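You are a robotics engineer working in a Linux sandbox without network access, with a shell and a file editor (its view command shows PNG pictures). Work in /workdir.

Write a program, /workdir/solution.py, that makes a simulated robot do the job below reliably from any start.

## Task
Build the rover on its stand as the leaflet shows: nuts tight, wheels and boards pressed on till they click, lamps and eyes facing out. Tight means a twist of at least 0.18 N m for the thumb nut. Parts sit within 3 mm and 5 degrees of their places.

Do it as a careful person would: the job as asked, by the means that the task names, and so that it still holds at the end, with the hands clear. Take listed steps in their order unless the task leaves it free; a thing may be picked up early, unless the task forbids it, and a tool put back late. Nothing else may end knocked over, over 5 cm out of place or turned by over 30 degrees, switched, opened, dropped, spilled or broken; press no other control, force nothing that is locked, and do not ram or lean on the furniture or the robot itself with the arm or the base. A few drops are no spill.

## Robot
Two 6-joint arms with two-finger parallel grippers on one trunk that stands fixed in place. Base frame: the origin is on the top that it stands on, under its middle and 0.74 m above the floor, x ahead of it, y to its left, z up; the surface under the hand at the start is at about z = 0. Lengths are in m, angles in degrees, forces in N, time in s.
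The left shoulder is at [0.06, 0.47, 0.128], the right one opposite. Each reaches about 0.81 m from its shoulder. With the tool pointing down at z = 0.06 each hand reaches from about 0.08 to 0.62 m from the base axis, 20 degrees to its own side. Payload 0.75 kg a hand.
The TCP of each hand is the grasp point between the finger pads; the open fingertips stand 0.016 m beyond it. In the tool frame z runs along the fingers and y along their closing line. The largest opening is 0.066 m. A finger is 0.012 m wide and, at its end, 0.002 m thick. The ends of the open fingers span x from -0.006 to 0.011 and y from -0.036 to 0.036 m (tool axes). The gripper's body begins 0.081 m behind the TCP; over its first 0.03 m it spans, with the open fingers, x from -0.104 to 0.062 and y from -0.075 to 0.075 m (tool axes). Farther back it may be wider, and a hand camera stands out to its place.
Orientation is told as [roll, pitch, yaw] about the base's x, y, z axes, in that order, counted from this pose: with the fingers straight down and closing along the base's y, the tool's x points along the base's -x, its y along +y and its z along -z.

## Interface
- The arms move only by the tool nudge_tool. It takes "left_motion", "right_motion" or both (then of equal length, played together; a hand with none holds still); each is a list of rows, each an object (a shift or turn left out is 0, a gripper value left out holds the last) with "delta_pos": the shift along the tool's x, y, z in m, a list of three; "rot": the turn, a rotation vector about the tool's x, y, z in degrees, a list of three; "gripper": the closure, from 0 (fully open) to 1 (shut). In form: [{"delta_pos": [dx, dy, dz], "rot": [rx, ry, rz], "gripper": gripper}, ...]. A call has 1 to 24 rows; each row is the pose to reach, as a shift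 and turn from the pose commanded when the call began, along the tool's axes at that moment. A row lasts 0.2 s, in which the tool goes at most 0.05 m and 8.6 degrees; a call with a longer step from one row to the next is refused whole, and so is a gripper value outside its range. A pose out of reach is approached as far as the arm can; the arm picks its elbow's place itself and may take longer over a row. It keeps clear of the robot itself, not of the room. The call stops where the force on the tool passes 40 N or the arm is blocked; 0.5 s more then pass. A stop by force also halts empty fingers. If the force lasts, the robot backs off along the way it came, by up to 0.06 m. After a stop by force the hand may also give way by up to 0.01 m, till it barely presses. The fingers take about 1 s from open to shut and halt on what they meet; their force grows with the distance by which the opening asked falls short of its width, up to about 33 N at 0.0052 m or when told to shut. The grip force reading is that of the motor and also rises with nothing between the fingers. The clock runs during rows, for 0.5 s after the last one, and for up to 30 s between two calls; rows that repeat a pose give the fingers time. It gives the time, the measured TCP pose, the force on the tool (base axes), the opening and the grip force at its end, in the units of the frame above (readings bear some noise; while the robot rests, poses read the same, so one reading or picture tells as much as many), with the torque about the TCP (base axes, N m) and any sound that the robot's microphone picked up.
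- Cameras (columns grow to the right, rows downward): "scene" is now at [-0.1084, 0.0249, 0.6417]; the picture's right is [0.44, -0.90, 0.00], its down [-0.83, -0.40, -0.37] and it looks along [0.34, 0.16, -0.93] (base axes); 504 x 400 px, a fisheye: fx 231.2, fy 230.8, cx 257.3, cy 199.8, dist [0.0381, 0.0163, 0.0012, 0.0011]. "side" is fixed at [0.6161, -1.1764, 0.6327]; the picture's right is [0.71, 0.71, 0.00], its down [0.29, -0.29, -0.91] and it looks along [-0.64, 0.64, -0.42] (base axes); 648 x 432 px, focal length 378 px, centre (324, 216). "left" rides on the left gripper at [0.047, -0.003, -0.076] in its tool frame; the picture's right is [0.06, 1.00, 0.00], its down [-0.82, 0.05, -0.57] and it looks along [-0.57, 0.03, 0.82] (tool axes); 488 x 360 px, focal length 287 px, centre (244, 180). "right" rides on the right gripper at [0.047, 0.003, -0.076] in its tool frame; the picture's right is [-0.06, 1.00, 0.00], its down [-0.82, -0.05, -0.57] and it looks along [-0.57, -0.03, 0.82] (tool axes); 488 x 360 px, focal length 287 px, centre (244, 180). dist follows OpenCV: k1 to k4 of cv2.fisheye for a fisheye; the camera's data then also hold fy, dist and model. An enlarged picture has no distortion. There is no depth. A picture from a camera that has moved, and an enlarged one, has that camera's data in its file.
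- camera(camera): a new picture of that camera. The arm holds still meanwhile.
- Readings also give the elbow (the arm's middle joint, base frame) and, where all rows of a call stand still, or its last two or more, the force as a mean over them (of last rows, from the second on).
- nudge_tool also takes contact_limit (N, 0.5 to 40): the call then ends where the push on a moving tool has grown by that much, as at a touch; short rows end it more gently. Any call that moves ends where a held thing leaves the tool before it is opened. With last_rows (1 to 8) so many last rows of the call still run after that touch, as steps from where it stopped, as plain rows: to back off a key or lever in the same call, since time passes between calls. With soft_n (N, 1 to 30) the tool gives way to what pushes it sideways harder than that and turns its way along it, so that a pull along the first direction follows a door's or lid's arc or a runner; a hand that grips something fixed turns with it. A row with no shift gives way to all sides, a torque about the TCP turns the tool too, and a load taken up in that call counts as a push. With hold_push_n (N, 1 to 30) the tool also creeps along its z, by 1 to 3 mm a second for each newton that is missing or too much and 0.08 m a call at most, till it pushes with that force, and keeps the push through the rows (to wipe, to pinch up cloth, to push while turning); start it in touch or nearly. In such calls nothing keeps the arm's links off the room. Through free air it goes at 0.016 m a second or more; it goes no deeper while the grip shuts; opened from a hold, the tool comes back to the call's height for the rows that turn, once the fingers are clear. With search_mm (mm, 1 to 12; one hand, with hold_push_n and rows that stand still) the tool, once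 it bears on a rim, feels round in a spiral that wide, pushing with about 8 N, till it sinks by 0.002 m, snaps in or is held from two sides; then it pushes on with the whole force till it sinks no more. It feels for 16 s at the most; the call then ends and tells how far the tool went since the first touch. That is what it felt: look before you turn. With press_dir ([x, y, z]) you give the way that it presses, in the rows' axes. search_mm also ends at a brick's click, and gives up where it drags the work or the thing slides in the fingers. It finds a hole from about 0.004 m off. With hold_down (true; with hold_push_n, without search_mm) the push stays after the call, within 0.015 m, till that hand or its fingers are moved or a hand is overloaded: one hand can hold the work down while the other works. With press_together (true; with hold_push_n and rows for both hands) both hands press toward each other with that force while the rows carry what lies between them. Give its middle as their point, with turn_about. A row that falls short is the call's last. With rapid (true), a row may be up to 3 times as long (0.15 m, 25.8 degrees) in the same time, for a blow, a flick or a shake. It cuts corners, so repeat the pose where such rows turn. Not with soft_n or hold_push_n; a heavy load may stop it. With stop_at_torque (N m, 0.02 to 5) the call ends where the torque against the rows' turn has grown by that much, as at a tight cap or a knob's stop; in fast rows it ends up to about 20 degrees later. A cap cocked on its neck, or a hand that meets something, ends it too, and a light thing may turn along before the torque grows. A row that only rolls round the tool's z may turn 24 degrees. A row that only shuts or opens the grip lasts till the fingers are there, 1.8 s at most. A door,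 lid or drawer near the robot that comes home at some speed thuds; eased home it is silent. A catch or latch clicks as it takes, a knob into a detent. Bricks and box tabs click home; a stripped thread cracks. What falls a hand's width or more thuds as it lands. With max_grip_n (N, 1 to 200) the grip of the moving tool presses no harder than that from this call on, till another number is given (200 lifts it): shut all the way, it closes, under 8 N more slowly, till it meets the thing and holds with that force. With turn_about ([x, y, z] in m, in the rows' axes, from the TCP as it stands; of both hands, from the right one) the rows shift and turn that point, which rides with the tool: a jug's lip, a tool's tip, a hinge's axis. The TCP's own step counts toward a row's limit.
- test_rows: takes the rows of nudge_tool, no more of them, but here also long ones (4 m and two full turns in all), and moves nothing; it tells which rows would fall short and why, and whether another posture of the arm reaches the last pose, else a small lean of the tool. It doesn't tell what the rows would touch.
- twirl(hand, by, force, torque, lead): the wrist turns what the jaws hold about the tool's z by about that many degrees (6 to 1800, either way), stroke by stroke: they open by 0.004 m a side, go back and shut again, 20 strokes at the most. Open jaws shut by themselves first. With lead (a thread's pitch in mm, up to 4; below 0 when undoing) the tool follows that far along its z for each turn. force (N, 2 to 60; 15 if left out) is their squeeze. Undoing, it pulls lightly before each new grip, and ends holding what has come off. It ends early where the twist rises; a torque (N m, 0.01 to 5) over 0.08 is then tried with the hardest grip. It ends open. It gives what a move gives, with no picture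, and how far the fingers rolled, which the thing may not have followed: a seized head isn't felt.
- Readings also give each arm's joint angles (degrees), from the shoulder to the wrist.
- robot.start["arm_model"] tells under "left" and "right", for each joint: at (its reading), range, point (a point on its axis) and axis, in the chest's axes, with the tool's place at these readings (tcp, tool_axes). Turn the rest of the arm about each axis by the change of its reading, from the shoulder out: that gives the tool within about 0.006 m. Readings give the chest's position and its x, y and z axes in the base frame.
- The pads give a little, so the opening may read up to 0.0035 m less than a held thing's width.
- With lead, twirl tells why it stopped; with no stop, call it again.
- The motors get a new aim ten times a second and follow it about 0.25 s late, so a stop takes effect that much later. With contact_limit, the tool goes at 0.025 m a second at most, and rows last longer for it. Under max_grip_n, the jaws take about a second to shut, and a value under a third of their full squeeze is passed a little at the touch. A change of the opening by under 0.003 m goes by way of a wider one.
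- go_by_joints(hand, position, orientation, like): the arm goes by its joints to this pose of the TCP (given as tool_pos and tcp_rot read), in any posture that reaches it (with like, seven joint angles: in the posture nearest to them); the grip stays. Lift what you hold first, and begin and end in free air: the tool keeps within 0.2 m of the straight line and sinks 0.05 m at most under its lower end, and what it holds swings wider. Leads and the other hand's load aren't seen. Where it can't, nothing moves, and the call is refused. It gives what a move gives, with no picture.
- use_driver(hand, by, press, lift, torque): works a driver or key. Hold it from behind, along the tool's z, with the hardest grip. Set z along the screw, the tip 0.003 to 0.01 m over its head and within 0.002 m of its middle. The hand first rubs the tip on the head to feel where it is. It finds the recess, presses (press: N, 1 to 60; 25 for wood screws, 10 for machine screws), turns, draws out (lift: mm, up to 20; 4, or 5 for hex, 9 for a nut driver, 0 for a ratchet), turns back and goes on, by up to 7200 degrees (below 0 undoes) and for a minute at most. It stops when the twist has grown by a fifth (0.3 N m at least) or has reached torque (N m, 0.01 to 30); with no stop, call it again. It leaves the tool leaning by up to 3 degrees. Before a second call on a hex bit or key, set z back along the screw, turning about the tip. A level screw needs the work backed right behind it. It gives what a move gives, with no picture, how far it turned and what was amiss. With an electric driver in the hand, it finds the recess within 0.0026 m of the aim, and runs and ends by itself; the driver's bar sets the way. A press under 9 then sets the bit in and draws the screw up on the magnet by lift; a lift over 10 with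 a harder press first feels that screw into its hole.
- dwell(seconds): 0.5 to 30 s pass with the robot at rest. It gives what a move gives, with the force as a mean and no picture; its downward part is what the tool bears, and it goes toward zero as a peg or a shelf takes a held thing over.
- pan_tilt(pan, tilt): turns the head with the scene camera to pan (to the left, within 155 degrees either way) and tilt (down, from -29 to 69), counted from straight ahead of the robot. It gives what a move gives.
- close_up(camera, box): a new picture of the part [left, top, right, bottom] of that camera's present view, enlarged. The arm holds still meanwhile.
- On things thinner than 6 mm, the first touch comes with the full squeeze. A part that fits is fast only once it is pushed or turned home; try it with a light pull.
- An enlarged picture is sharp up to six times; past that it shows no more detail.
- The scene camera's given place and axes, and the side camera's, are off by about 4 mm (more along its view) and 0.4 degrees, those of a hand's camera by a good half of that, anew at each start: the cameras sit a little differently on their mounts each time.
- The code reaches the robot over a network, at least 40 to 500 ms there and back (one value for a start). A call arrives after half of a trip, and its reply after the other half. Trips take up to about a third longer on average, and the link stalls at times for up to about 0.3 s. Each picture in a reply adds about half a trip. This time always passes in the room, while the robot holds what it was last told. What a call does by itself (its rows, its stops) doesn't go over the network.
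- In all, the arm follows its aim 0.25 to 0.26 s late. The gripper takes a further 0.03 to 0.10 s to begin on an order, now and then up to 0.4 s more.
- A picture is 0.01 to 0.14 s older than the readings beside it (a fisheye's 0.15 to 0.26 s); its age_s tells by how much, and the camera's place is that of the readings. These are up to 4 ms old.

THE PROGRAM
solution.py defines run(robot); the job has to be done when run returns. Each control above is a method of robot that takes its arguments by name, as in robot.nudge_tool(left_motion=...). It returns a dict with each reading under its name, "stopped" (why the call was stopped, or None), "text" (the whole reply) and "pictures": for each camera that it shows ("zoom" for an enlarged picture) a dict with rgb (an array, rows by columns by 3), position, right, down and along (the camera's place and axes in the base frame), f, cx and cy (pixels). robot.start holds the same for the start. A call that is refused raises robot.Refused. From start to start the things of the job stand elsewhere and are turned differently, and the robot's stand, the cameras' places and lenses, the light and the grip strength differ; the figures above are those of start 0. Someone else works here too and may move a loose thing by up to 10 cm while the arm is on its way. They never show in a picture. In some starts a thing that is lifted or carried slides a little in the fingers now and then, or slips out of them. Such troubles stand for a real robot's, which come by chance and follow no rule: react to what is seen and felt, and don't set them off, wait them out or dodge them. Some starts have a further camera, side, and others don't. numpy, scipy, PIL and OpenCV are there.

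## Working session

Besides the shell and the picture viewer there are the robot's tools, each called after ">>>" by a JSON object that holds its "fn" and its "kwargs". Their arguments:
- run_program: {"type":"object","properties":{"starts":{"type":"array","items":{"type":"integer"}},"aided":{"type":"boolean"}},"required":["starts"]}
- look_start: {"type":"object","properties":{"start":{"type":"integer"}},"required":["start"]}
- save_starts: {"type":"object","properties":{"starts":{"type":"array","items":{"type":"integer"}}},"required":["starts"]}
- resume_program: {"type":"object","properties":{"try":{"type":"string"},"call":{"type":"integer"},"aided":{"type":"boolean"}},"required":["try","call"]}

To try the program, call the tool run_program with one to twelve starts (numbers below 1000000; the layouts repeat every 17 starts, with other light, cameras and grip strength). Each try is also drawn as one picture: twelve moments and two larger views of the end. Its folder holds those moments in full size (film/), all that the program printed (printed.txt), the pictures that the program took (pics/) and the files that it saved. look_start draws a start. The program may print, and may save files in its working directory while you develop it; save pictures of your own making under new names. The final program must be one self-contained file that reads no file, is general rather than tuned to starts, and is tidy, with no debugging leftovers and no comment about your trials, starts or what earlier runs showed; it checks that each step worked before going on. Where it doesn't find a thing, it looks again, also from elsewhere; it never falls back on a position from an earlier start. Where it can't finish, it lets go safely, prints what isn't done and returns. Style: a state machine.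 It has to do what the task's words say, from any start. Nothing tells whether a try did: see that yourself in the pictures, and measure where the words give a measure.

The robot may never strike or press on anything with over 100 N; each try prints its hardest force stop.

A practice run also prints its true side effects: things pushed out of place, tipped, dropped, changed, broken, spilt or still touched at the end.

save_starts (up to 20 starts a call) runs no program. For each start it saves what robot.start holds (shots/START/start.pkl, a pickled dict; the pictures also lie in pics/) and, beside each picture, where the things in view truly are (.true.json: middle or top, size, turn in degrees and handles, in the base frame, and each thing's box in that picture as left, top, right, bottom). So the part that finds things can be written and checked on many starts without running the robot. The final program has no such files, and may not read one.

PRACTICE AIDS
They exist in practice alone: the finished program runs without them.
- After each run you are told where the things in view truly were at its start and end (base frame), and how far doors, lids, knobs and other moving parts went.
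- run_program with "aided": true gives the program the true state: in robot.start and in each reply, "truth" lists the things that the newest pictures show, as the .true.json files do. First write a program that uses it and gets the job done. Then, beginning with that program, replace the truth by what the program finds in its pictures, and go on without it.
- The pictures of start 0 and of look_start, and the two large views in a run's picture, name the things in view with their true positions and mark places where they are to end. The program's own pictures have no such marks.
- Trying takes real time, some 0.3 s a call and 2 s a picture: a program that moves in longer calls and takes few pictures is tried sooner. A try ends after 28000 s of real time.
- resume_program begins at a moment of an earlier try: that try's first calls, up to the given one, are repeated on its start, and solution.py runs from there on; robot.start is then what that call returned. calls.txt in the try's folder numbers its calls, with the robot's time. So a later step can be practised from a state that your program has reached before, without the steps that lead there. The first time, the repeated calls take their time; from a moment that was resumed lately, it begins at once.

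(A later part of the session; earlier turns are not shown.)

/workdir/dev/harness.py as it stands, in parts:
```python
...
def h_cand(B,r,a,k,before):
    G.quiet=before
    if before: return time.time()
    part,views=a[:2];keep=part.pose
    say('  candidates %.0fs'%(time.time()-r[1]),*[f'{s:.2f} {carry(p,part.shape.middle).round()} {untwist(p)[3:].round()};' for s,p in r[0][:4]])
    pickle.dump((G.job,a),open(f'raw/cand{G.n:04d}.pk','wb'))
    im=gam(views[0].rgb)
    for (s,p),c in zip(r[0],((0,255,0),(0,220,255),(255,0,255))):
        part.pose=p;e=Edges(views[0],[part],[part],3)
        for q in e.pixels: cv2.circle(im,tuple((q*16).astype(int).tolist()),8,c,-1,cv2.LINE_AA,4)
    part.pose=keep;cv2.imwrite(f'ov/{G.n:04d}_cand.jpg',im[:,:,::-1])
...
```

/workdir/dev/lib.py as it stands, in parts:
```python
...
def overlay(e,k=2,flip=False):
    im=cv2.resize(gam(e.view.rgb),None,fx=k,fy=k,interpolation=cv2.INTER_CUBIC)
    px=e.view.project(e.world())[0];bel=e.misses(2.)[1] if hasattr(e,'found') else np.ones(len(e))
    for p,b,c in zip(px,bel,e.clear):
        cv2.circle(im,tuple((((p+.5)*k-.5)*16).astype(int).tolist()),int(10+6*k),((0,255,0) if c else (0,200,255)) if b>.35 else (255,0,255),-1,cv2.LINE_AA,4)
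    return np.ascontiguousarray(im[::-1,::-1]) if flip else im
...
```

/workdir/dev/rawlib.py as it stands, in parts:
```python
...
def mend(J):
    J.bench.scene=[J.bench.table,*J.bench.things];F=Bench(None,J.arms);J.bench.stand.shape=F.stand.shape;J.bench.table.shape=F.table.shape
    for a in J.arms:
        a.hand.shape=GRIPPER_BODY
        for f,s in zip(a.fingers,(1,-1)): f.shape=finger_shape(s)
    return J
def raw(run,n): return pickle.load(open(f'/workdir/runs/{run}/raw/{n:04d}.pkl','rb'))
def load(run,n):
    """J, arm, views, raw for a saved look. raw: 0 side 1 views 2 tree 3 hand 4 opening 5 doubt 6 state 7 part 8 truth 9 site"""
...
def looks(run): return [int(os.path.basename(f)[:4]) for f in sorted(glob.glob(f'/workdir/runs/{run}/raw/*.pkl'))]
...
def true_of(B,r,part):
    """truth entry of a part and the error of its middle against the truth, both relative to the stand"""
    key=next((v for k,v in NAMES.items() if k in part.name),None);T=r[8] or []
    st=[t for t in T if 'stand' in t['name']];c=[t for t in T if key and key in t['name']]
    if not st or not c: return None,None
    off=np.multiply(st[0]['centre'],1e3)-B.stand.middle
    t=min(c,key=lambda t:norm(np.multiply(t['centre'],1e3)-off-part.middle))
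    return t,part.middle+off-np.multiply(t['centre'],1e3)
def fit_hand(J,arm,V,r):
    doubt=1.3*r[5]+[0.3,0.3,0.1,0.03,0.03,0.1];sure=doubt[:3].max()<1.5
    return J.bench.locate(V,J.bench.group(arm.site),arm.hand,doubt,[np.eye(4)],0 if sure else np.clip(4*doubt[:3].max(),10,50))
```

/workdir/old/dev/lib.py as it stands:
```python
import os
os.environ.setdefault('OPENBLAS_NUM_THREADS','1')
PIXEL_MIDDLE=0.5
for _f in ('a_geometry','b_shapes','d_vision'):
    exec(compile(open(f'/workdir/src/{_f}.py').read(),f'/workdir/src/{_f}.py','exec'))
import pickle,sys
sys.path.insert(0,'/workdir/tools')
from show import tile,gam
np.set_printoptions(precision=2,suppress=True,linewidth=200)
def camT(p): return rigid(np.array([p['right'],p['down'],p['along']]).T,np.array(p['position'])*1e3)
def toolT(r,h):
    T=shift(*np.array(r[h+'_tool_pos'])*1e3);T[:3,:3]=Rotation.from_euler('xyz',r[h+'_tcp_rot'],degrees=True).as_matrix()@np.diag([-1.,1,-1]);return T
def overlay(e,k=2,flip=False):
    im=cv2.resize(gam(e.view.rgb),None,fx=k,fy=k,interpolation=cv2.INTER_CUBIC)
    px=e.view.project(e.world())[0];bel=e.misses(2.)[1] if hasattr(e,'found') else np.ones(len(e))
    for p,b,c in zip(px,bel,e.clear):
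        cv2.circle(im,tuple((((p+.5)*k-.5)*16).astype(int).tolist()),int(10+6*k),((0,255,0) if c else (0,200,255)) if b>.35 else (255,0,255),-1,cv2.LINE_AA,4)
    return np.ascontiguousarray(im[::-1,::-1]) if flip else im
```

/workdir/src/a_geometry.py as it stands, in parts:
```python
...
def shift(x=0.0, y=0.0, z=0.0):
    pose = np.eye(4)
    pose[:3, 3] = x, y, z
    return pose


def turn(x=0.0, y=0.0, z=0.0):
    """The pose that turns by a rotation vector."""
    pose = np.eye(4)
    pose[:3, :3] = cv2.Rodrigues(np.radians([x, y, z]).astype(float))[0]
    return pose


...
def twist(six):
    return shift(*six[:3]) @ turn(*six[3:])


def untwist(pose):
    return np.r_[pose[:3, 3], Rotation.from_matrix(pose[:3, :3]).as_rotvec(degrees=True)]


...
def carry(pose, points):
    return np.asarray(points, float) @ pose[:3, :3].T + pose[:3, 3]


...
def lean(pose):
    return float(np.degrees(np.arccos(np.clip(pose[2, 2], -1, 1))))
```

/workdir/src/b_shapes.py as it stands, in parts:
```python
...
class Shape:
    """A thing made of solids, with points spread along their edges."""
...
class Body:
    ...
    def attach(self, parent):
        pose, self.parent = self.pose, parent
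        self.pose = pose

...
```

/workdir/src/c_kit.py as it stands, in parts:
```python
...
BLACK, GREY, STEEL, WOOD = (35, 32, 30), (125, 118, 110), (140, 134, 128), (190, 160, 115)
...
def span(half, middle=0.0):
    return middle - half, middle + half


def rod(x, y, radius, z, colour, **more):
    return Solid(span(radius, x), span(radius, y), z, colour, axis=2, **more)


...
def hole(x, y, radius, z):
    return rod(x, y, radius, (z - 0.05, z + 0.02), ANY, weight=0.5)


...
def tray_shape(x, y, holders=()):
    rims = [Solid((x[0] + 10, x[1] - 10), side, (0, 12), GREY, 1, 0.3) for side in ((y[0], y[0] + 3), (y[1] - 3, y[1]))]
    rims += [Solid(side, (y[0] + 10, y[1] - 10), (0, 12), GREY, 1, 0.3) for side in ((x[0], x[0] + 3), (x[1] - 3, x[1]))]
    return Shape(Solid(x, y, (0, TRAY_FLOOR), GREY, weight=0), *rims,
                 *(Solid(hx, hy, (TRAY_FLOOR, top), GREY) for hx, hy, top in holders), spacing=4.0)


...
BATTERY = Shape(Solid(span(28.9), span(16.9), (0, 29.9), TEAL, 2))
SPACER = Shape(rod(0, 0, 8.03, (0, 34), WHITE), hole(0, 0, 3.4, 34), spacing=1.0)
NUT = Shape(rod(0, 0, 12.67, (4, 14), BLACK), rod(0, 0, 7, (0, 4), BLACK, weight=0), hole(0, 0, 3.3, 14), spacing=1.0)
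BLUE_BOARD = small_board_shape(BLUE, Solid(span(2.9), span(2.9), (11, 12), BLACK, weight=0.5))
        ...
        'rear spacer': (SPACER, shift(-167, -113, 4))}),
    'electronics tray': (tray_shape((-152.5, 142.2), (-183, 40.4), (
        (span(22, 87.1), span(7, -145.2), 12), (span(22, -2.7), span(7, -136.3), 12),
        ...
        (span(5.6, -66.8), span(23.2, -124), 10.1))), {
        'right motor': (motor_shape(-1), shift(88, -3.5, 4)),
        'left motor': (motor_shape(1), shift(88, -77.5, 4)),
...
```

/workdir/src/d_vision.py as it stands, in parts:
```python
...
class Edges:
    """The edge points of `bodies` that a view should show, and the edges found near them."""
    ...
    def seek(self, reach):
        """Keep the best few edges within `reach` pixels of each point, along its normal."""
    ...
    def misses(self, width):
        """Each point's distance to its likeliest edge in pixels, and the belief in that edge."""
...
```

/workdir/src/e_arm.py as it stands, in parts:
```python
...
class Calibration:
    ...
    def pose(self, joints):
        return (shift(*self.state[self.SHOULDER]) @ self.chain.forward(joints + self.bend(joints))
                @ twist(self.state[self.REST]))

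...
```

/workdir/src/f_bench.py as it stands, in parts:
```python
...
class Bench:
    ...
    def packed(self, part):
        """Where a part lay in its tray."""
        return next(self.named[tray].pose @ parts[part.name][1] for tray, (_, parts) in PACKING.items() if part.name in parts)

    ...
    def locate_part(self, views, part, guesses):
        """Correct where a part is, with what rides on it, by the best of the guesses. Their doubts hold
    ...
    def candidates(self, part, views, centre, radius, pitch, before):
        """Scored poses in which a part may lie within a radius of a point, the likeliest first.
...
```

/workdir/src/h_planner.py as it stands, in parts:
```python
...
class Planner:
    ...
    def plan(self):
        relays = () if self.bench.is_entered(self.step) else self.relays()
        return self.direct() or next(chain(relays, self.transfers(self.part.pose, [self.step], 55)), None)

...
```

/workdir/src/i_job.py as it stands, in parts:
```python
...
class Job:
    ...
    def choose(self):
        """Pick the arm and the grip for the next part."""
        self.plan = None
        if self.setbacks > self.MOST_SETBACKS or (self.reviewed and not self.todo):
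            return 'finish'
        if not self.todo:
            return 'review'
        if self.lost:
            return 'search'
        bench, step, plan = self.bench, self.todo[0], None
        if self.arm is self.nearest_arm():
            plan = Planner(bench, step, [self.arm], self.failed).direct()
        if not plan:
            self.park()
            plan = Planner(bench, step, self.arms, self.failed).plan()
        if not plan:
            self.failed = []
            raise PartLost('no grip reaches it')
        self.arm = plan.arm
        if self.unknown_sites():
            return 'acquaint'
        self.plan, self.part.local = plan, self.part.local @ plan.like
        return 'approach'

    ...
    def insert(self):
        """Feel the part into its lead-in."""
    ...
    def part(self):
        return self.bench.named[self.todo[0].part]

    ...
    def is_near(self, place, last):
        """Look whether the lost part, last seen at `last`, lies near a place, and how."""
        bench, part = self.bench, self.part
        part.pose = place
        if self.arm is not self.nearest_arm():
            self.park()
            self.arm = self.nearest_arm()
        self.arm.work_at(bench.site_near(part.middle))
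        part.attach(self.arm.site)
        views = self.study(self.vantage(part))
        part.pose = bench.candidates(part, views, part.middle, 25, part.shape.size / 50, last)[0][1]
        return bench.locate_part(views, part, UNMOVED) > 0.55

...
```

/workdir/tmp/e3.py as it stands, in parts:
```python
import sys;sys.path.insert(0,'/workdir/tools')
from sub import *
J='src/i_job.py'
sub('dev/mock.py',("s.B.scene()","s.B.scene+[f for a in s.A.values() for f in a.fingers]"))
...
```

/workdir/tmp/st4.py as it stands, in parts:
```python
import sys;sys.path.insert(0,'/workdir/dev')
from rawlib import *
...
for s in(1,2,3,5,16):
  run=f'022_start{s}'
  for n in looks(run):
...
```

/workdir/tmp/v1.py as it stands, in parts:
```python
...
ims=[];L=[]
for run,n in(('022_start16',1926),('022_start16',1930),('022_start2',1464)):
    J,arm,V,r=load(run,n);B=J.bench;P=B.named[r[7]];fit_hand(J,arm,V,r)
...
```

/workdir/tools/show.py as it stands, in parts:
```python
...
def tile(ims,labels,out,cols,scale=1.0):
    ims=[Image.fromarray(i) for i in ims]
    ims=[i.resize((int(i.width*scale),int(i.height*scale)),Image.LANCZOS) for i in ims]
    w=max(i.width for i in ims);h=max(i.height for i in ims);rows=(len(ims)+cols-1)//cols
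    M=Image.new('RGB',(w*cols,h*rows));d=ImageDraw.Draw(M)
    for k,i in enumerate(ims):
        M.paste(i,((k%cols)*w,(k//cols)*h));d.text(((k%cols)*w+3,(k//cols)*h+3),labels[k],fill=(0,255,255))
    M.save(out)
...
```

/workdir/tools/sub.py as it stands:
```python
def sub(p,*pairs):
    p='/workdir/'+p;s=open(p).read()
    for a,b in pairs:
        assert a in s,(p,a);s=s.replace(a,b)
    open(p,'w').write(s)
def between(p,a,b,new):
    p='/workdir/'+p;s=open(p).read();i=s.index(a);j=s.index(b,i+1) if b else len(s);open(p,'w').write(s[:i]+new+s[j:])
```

View /workdir/tmp/a.png

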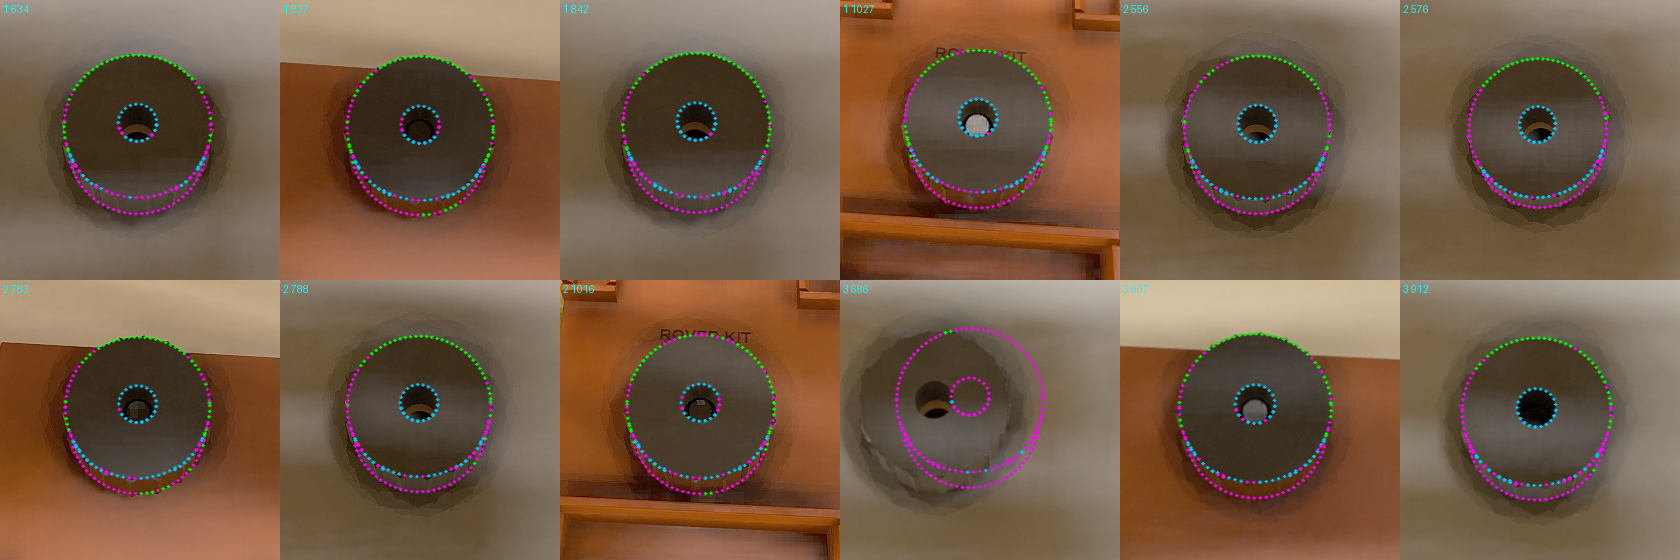

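```bash
cd /workdir && python3 - <<'E'
import sys;sys.path.insert(0,'/workdir/tools')
from sub import *
sub('src/c_kit.py',("NUT = Shape(rod(0, 0, 12.67, (4, 14), BLACK), rod(0, 0, 7, (0, 4), BLACK, weight=0), hole(0, 0, 3.3, 14), spacing=1.0)",
"NUT = Shape(rod(0, 0, 12.8, (13, 14), BLACK), rod(0, 0, 12.8, (4, 13), BLACK, weight=0.2),\n            rod(0, 0, 7, (0, 4), BLACK), hole(0, 0, 3.25, 14), hole(0, 0, 3.25, 0), spacing=1.0)"),
("hole(0, 0, 3.4, 34), spacing","hole(0, 0, 3.4, 34), hole(0, 0, 3.4, 0), spacing"))
sub('src/i_job.py',("UNMOVED) > 0.55","UNMOVED) > 0.45"))
E
cat > tmp/v2.py <<'E'
import sys;sys.path.insert(0,'/workdir/dev')
from rawlib import *
ims=[];L=[]
T=tray_shape((-152.5, 142.2), (-183, 40.4), ((span(22, 87.1), span(7, -145.2), 12), (span(22, -2.7), span(7, -136.3), 12),
        (span(6.7, -118), span(29.6, -24), 8.8), (span(6.7, -118), span(29.6, -114), 8.8),(span(7.7, -66.8), span(25.7, -124), 10.1)))
for run,n,i in(('022_start16',1517,1),('022_start16',1920,1),('022_start16',1517,0),('022_start2',1395,1)):
    J,arm,V,r=load(run,n);B=J.bench;fit_hand(J,arm,V,r);old=arm.site.shape;arm.site.shape=T;T.spacing=4
    e=Edges(V[i],[arm.site],B.scene);e.seek(3);ims.append(overlay(e,2,True)[:,100:900]);L.append(str(n));arm.site.shape=old
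tile(ims,L,'/workdir/tmp/a.png',2,.85)
E
python3 tmp/v2.py
```

```text
(no output)
```

View /workdir/tmp/a.png

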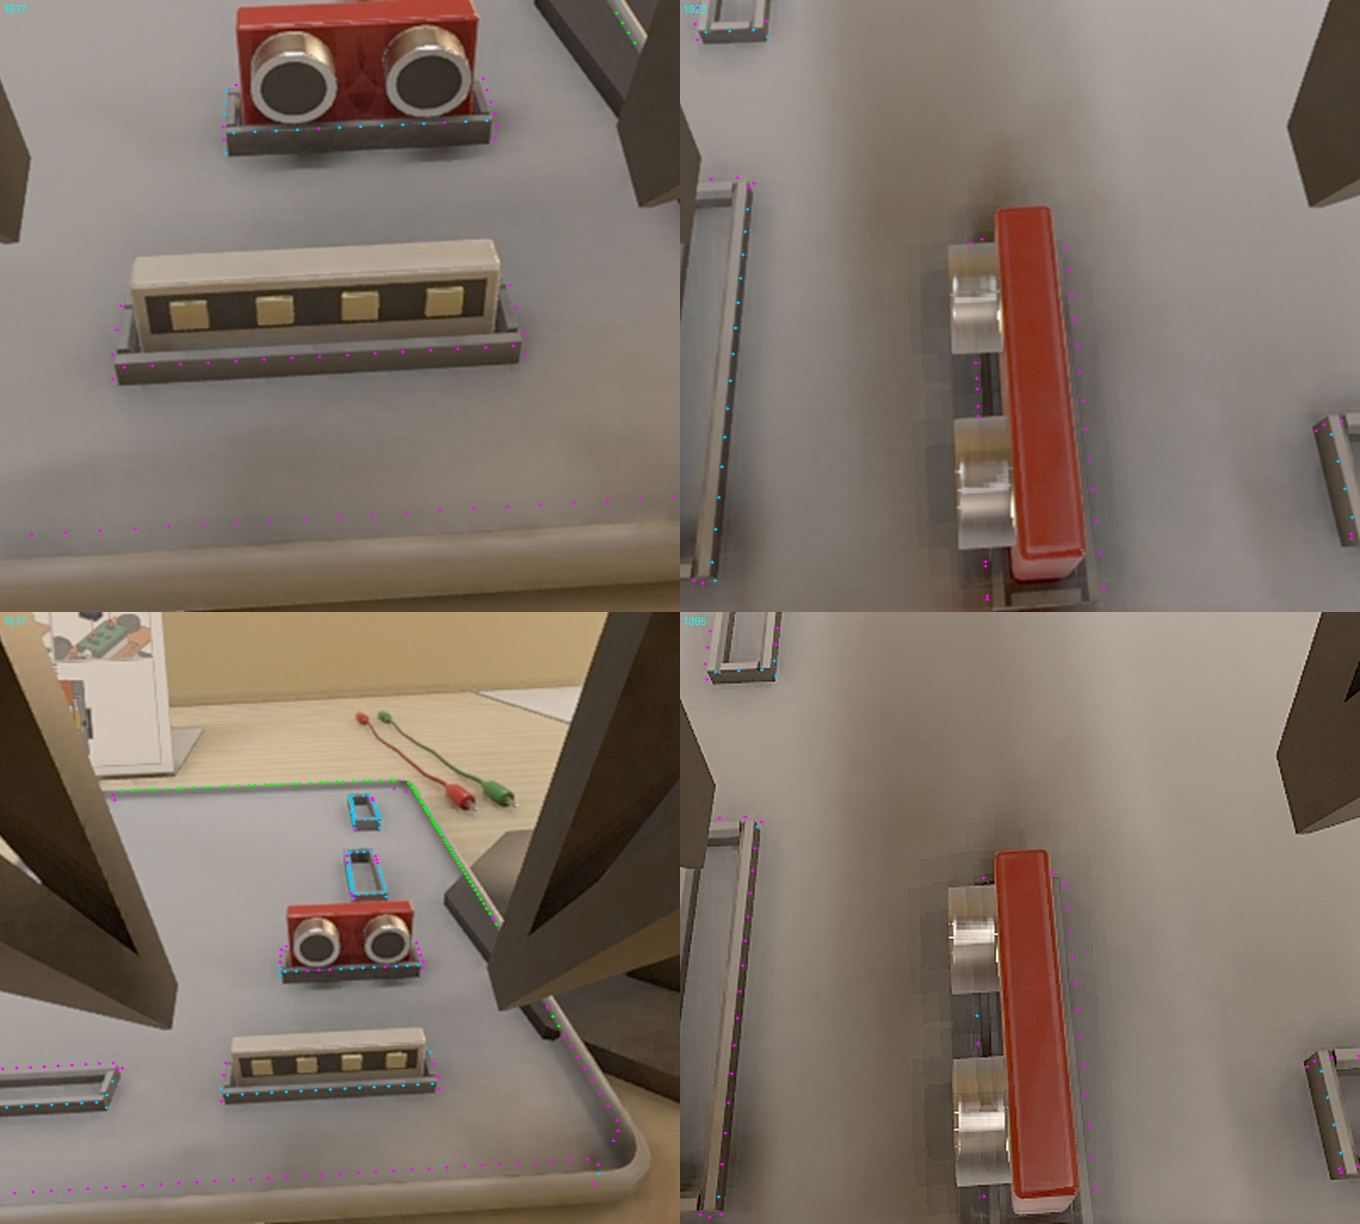

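```bash
cd /workdir && cat > tmp/st5.py <<'E'
import sys;sys.path.insert(0,'/workdir/dev')
from rawlib import *
def mk(name,p):
    if name[0]=='f': return tray_shape(p[:2],p[2:4])
    return tray_shape(p[:2],p[2:4],((span(p[4],87.1),span(p[5],-145.2),p[6]),(span(p[4],-2.7),span(p[5],-136.3),p[6]),(span(p[7],-118),span(p[8],-24),p[9]),(span(p[7],-118),span(p[8],-114),p[9]),(span(p[10],-66.8),span(p[11],-124),p[12])))
name=sys.argv[1]+' tray';p0=np.array([-198.1,96.2,-157.3,67.1] if name[0]=='f' else [-152.5,142.2,-183,40.4,22,7,12,6,29,8.8,7,25,10.1])
D=[(i,d) for i in range(len(p0)) for d in (np.arange(-6,6.1,1.) if i<4 else np.arange(-1.5,1.6,.5))];S=[mk(name,p0+d*np.eye(len(p0))[i]) for i,d in D]
tot={}
for s in(1,2,3,4,5,16):
  run=f'022_start{s}';acc=np.zeros(len(D));k=0
  for n in looks(run):
    r=raw(run,n)
    if r[9]!=name or r[6] not in('approach','acquaint'): continue
    k+=1
    if k>12: break
    J,arm,V,r=load(run,n);B=J.bench;fit_hand(J,arm,V,r);old=arm.site.shape
    for j,sh in enumerate(S):
        arm.site.shape=sh;e=Edges(V[0],[arm.site],B.scene)
        if len(e): e.seek(3);acc[j]+=e.weight@(e.misses(1.)[1]-.3)
    arm.site.shape=old
  for (i,d),a in zip(D,acc): tot[i,d]=tot.get((i,d),0)+a
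  print(s,np.array([max((a,d) for (j,d),a in zip(D,acc) if j==i)[1] for i in range(len(p0))]))
print(name,p0+[max((a,d) for (j,d),a in tot.items() if j==i)[1] for i in range(len(p0))])
E
python3 tmp/st5.py frame > tmp/o1 & python3 tmp/st5.py electronics; wait; cat tmp/o1
```

```text
1 [-4.   0.  -2.   0.   0.  -0.5 -0.5  0.5 -1.  -0.5  0.   0.  -0.5]
2 [ 0.   0.  -2.   0.   0.   0.5 -0.5 -1.5  0.5 -0.5  0.   0.  -0.5]
3 [ 0.   0.  -1.   0.   0.  -1.  -1.5 -1.5 -1.5 -0.5 -1.5  0.5 -0.5]
4 [ 6.   0.  -2.   0.   0.   0.5 -1.5  0.5  0.5 -0.5  0.   0.  -0.5]
5 [-4.   0.  -1.   0.  -1.5 -0.5  1.5 -1.5  0.  -0.5  0.   0.   0. ]
16 [ 0.   0.  -1.   0.   0.  -1.   1.5  0.   0.   0.   0.   0.   0. ]
electronics tray [-152.5  142.2 -185.    40.4   22.     6.    11.5    4.5   29.     8.3    7.    25.     9.6]
1 [-1.  0.  0.  0.]
2 [0. 0. 0. 0.]
3 [-1.  0.  0.  0.]
4 [0. 0. 0. 0.]
5 [0. 0. 0. 0.]
16 [0. 0. 0. 0.]
frame tray [-198.1   96.2 -157.3   67.1]
```

```bash
cd /workdir && python3 - <<'E'
import sys;sys.path.insert(0,'/workdir/tools')
from sub import *
between('src/c_kit.py',"    'electronics tray': (","        'right motor'","""    'electronics tray': (tray_shape((-156.5, 142.2), (-184.5, 40.4), (
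        (span(22, 87.1), span(6.7, -145.2), 11.7), (span(22, -2.7), span(6.7, -136.3), 11.7),
        (span(6, -118), span(29, -24), 8.4), (span(6, -118), span(29, -114), 8.4),
        (span(7, -66.8), span(25, -124), 9.8))), {
""")
E
cat > tmp/st6.py <<'E'
import sys;sys.path.insert(0,'/workdir/dev')
from rawlib import *
import collections
f=lambda v:' '.join('%g'%round(x,1) for x in v) if v is not None else '-'
BIAS={'motor':1.1,'wheel':.7,'deck':.8,'spacer':.5}
for s in sys.argv[1:]:
  run='022_start'+s;held=None;ntake=0
  for n in looks(run):
    r=raw(run,n)
    if not r[7] or (s=='5' and n>590): continue
    if r[6]=='take' and len(r[1])+(r[7] in('deck','chassis'))>1 and r[4]<60 and (r[7] not in('chassis',) or r[4]<43):
        J,arm,V,r=load(run,n);B=J.bench;P=B.named[r[7]];fit_hand(J,arm,V,r)
        ck=max(c for c in glob.glob(f'/workdir/runs/{run}/ck/*') if int(c[-8:-4])<n-2);hold=pickle.load(open(ck,'rb')).plan.hold
        slip=untwist(inv(arm.hand.pose)@P.pose@hold);P.pose=arm.hand.pose@twist(slip*[1,0,1,0,1,0])@inv(hold);arm.pads.local=shift(z=3);P.attach(arm.pads)
        m=B.locate_part(V,P,GRIPPED);held=arm.pads.local,P.local;continue
    if r[2][r[7]][0]!='pads' or r[9]!='stand': continue
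    J,arm,V,r=load(run,n);B=J.bench;P=B.named[r[7]];arm.pads.local,P.local=held;fit_hand(J,arm,V,r)
    t0=time.time();m=B.locate_part(V,P,CARRIED);d=untwist(inv(held[0])@arm.pads.local);t,e=true_of(B,r,P)
    if e is not None: e[2]-=BIAS.get(r[7].split()[-1],0)
    if np.abs(d).max()>1.4: held=arm.pads.local,P.local
    if np.abs(d).max()>1.4 or m<.55 or (e is not None and np.abs(e).max()>2.2 and r[7]!='chassis'): print(s,n,r[7],r[6][:3],'%.2f'%m,'d',f(d),'e',f(e),'t',round(lean(P.pose)),t and t['tilt'],'%.1fs'%(time.time()-t0))
E
python3 tmp/st6.py 1 2 4 5 > tmp/o1 2>&1 & python3 tmp/st6.py 3 16; wait; cat tmp/o1
```

```text
3 335 right motor bri 0.64 d 0.2 0.1 -3.3 -0 0 -0 e 1.1 -0.8 0.3 t 0 89 0.4s
3 1496 left light bar bri 0.93 d -0.1 -0.1 -1.9 -0 -0.1 0.2 e 0.6 -0.8 0.2 t 0 1 0.2s
3 1736 range finder bri 0.60 d 1.3 -0.3 -3.4 -0.1 0 0.2 e 0.3 -2.5 -2 t 1 3 0.4s
3 1739 range finder ins 0.75 d 0.7 0 -1.4 -0.3 0 0.3 e -0.6 -2.2 -3.9 t 5 2 0.3s
3 1743 range finder ins 0.72 d 0.7 0 -1.5 -0.3 0 0.3 e -0.2 -2.1 -4.5 t 4 1 0.3s
3 1747 range finder ins 0.78 d 0 -0.1 -0 -0.2 -0 -0 e -0.2 -1.7 -4.8 t 4 1 0.4s
3 1750 range finder ins 0.83 d 0 0 -0 -0.3 0 -0 e 0.2 -2.4 -4.5 t 4 2 0.4s
3 1756 range finder ins 0.72 d 0 0 -0.1 -0.2 -0 0.1 e -0.5 -1.6 -3.6 t 4 1 0.3s
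3 1759 range finder low 0.72 d 0 0 -0.1 -0.1 -0 0.1 e -0.6 -1.7 -4.6 t 4 1 0.3s
16 627 battery bri 0.90 d 0 -0.1 -4.6 0.1 -0.2 -0 e -0.4 -0 0.4 t 0 1 0.1s
16 656 deck bri 0.90 d 0 0.1 -1.7 -0.1 0.1 -0.1 e 0.3 0.4 1 t 0 0 0.2s
16 736 rear nut bri 0.65 d -0 -0 -0.3 -0 0.2 -0 e -3.4 0.8 6.7 t 1 7 0.5s
16 739 rear nut ins 0.67 d 1 0 -1.8 -0 -0.2 0 e -1.9 0.8 5.1 t 7 1 0.4s
16 743 rear nut ins 0.74 d 1.5 0 -2.1 -0 -0.3 0 e -0.5 0.4 2.6 t 12 5 0.3s
16 747 rear nut ins 0.77 d -0 -0 -0.1 -0 -0.2 -0 e -1.1 0.3 2.3 t 6 0 0.3s
16 750 rear nut scr 0.78 d -0 0 -0.1 -0 -0.2 0 e -1.1 0.3 2.3 t 6 0 0.3s
16 1977 range finder bri 0.68 d -1.2 0.1 1.9 -1.8 0 -0 e 0.6 2 -6.2 t 1 8 0.5s
16 1980 range finder ins 0.80 d 0 -0.1 -0 -0.1 0.1 -0.1 e 1 1.8 -5.2 t 0 8 0.5s
16 1986 range finder ins 0.79 d 0 -0.1 -0 -0.1 0.1 -0.2 e 0.3 1.4 -4.9 t 0 8 0.5s
16 1989 range finder low 0.80 d 0 -0.1 0.1 -0.1 0.1 -0.1 e 0.5 2 -5.3 t 1 8 0.5s
1 512 front spacer low 0.51 d -0.1 0.1 12.9 -0 1.4 0 e -1.2 -0.5 0.2 t 1 2 0.3s
1 534 battery bri 0.88 d -0 -0.1 0.3 -0.1 1.5 0 e -0.1 -0.3 0.8 t 1 1 0.1s
2 333 right wheel ins 0.52 d 0.1 -0.1 0 0 -0.1 -0 e 0.7 -2.3 -0.7 t 1 89 0.5s
2 586 rear nut bri 0.62 d 2.3 -0.1 -3.4 -0.1 0.1 -0 e -1.9 0.6 2.3 t 0 4 0.3s
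2 589 rear nut ins 0.81 d 0 0.1 -0 -0 0 0 e -2.2 0.2 2.2 t 3 1 0.3s
2 597 rear nut ins 0.77 d 0 0.3 0.4 0 -0.4 0 e -2.2 0.6 2.4 t 3 3 0.3s
2 600 rear nut ins 0.82 d 0 0.3 0.5 0 -0.6 0 e -1.5 0.1 2.5 t 11 6 0.3s
2 605 rear nut ins 0.79 d 0 0.3 0.4 -0 -0.4 0 e -2.4 0.8 2.2 t 5 1 0.3s
2 608 rear nut scr 0.78 d 0 0.3 0.5 -0 -0.4 0 e -2.4 0.7 2.2 t 6 1 0.3s
2 1405 range finder bri 0.77 d 0 0 -0.1 -0 0.1 -0 e -1.5 0.6 -2.3 t 0 1 0.3s
2 1417 range finder ins 0.79 d -0 0 -0.1 -0.1 0.1 -0 e -0.4 1 -2.5 t 8 9 0.3s
2 1420 range finder low 0.73 d 0 0 -0 -0.1 0.1 -0 e -0.4 0.9 -2.3 t 8 8 0.3s
2 1464 range finder bri 0.51 d 2.4 -0.2 2.3 0.6 -0.1 0.1 e -0.7 2.4 -4.8 t 6 2 0.4s
2 1467 range finder ins 0.56 d -0 -0.1 0 0.1 -0.1 -0.1 e -2.2 2.3 -3.8 t 15 8 0.3s
2 1476 range finder ins 0.59 d 2.1 -0.1 1.1 0.6 -0.3 -0.5 e -1 0.6 -2.6 t 15 7 0.3s
2 1480 range finder ins 0.71 d -0 -0 -0.2 0.1 0.2 -0.1 e -1.8 0.6 -3.1 t 16 8 0.3s
2 1483 range finder low 0.73 d 0 -0 -0 0.1 -0.2 -0.2 e -1.7 -0.1 -2.5 t 15 8 0.3s
```

```bash
cd /workdir && cat > tmp/st7.py <<'E'
import sys;sys.path.insert(0,'/workdir/dev')
from rawlib import *
for f in sorted(glob.glob('/workdir/runs/022*/raw/cand*'))[int(sys.argv[1])::2]:
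    J,a=pickle.load(open(f,'rb'));mend(J);part,views,centre,radius,pitch=a[:5];B=J.bench
    for v in views: v.fingers=J.arm.fingers if radius<100 else ()
    t=time.time();r=B.candidates(part,views,centre,radius+5,pitch,B.packed(part)@turn(z=96))
    print(f[23:26],f[-7:-3],part.name,radius,'%.0fs'%(time.time()-t),*[f'{s:.2f} {carry(p,part.shape.middle).round()} {untwist(p)[3:].round()};'.replace('. ',' ').replace('.]',']').replace('  ',' ').replace('  ',' ') for s,p in r[:2]])
E
python3 tmp/st7.py 0 > tmp/o1 2>&1 & python3 tmp/st7.py 1 > tmp/o2 2>&1; wait; sort tmp/o1 tmp/o2 | cut -c1-120
```

```text
16/ 0688 rear nut 130 7s 0.71 [ 76 156 11] [ 0 -0 105];
16/ 0691 rear nut 20 6s 0.38 [ 76 156 11] [ 0 -0 109];
16/ 0703 rear nut 130 8s 0.71 [ 76 156 11] [ 0 0 105];
16/ 0706 rear nut 20 7s 0.40 [ 76 156 11] [ 0 0 108];
16/ 0718 rear nut 130 8s 0.71 [ 76 156 11] [ 0 0 105];
16/ 0721 rear nut 20 7s 0.41 [ 76 156 11] [ 0 -0 105];
16/ 1363 computer 130 8s 0.64 [ 229 -239 12] [-0 0 -9]; 0.42 [ 16 -212 15] [ 79 -89 -64];
16/ 1366 computer 20 6s 0.79 [ 230 -239 11] [ -1 -0 -10]; 0.39 [ 229 -237 34] [ -8 -90 -2];
16/ 1533 right light bar 130 7s 0.60 [ 7 -300 12] [ 0 0 -7]; 0.29 [ 31 -366 7] [ 69 69 -70];
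16/ 1536 right light bar 20 8s 0.81 [ 7 -301 12] [-0 -0 -7]; 0.21 [ 4 -289 29] [ 90 -22 -3];
16/ 1560 right light bar 130 8s 0.56 [ 7 -301 12] [ 0 0 -7]; 0.40 [ 119 -332 12] [-120 134 0];
16/ 1563 right light bar 20 6s 0.83 [ 8 -302 12] [-0 -0 -8]; 0.25 [ 4 -291 29] [ 89 -21 -3];
16/ 1582 right light bar 130 7s 0.57 [ 7 -301 12] [ 0 0 -7]; 0.40 [ 118 -332 12] [-120 134 0];
16/ 1585 right light bar 20 6s 0.79 [ 7 -302 13] [-0 -0 -8]; 0.21 [ 4 -322 13] [-0 0 -8];
16/ 1609 right light bar 130 8s 0.56 [ 7 -303 12] [ 0 0 -8]; 0.29 [ 15 -227 30] [ 82 -72 -55];
16/ 1612 right light bar 20 6s 0.80 [ 8 -303 12] [-0 -0 -8]; 0.25 [ 4 -326 12] [-0 -0 -8];
16/ 1727 right light bar 130 8s 0.62 [ 6 -301 12] [ 0 0 -7]; 0.29 [ 123 -337 3] [-68 73 62];
16/ 1730 right light bar 20 7s 0.69 [ 7 -302 13] [ 0 0 172]; 0.19 [ 3 -325 13] [-0 0 -7];
16/ 1774 right light bar 130 9s 0.60 [ 7 -302 12] [ 0 0 -7]; 0.30 [ -75 -244 26] [ -26 -114 113];
16/ 1777 right light bar 20 6s 0.67 [ 7 -303 13] [ 0 0 172]; 0.31 [ 8 -323 9] [ 9 162 9];
2/r 0568 rear nut 130 7s 0.71 [ 81 158 11] [ 0 0 99];
2/r 0571 rear nut 20 6s 0.45 [ 81 158 11] [-0 -0 99];
3/r 0650 deck 130 16s 0.90 [202 186 9] [ 1 0 -2]; 0.34 [193 162 34] [-91 1 -2];
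3/r 0653 deck 20 7s 0.58 [195 188 18] [ 0 1 -1]; 0.31 [229 186 11] [ -8 -10 1];
3/r 1338 computer 130 10s 0.65 [ 231 -230 12] [-0 0 -6]; 0.38 [180 -87 73] [-56 -78 -54];
3/r 1341 computer 20 6s 0.73 [ 231 -231 12] [-0 -0 -7]; 0.41 [ 232 -229 34] [ -3 -90 3];
3/r 1535 left light bar 130 9s 0.63 [162 -21 79] [ 1 -1 83]; 0.55 [189 -10 60] [-84 -28 26];
3/r 1538 left light bar 20 7s 0.76 [162 -21 79] [ 0 -0 83]; 0.49 [151 -20 97] [73 65 66];
3/r 1550 left light bar 130 9s 0.65 [162 -21 79] [ 1 -1 83]; 0.55 [187 -8 64] [ 90 -13 -13];
3/r 1553 left light bar 20 8s 0.74 [163 -21 79] [ 1 -1 83]; 0.33 [189 -11 60] [90 7 7];
5/r 0563 rear nut 130 7s 0.70 [ 45 176 11] [ 0 -0 94];
5/r 0566 rear nut 20 7s 0.47 [ 54 177 17] [ 71 -67 -67];
```

```bash
cd /workdir && wc -l src/*.py && ls runs | tail -20 && cat tools/stub.py tools/build.sh
```

```text
   83 src/a_geometry.py
  182 src/b_shapes.py
  156 src/c_kit.py
  205 src/d_vision.py
  381 src/e_arm.py
  341 src/f_bench.py
   69 src/g_leaflet.py
  112 src/h_planner.py
  510 src/i_job.py
 2039 total
018_start8
019_start6
020_start6
021_start1
021_start10
021_start16
021_start2
021_start3
021_start4
021_start5
021_start9
022_start1
022_start16
022_start2
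022_start3
022_start4
022_start5
mock_start1
mock_start2
mock_start3
import sys
sys.path.insert(0,'/workdir/dev')
import harness
def run(robot): harness.go(robot)
# concatenates src/*.py into the self-contained solution.py
cat /workdir/src/*.py > /workdir/solution.py && python3 -c "import ast;ast.parse(open('/workdir/solution.py').read())" && wc -l /workdir/solution.py
```

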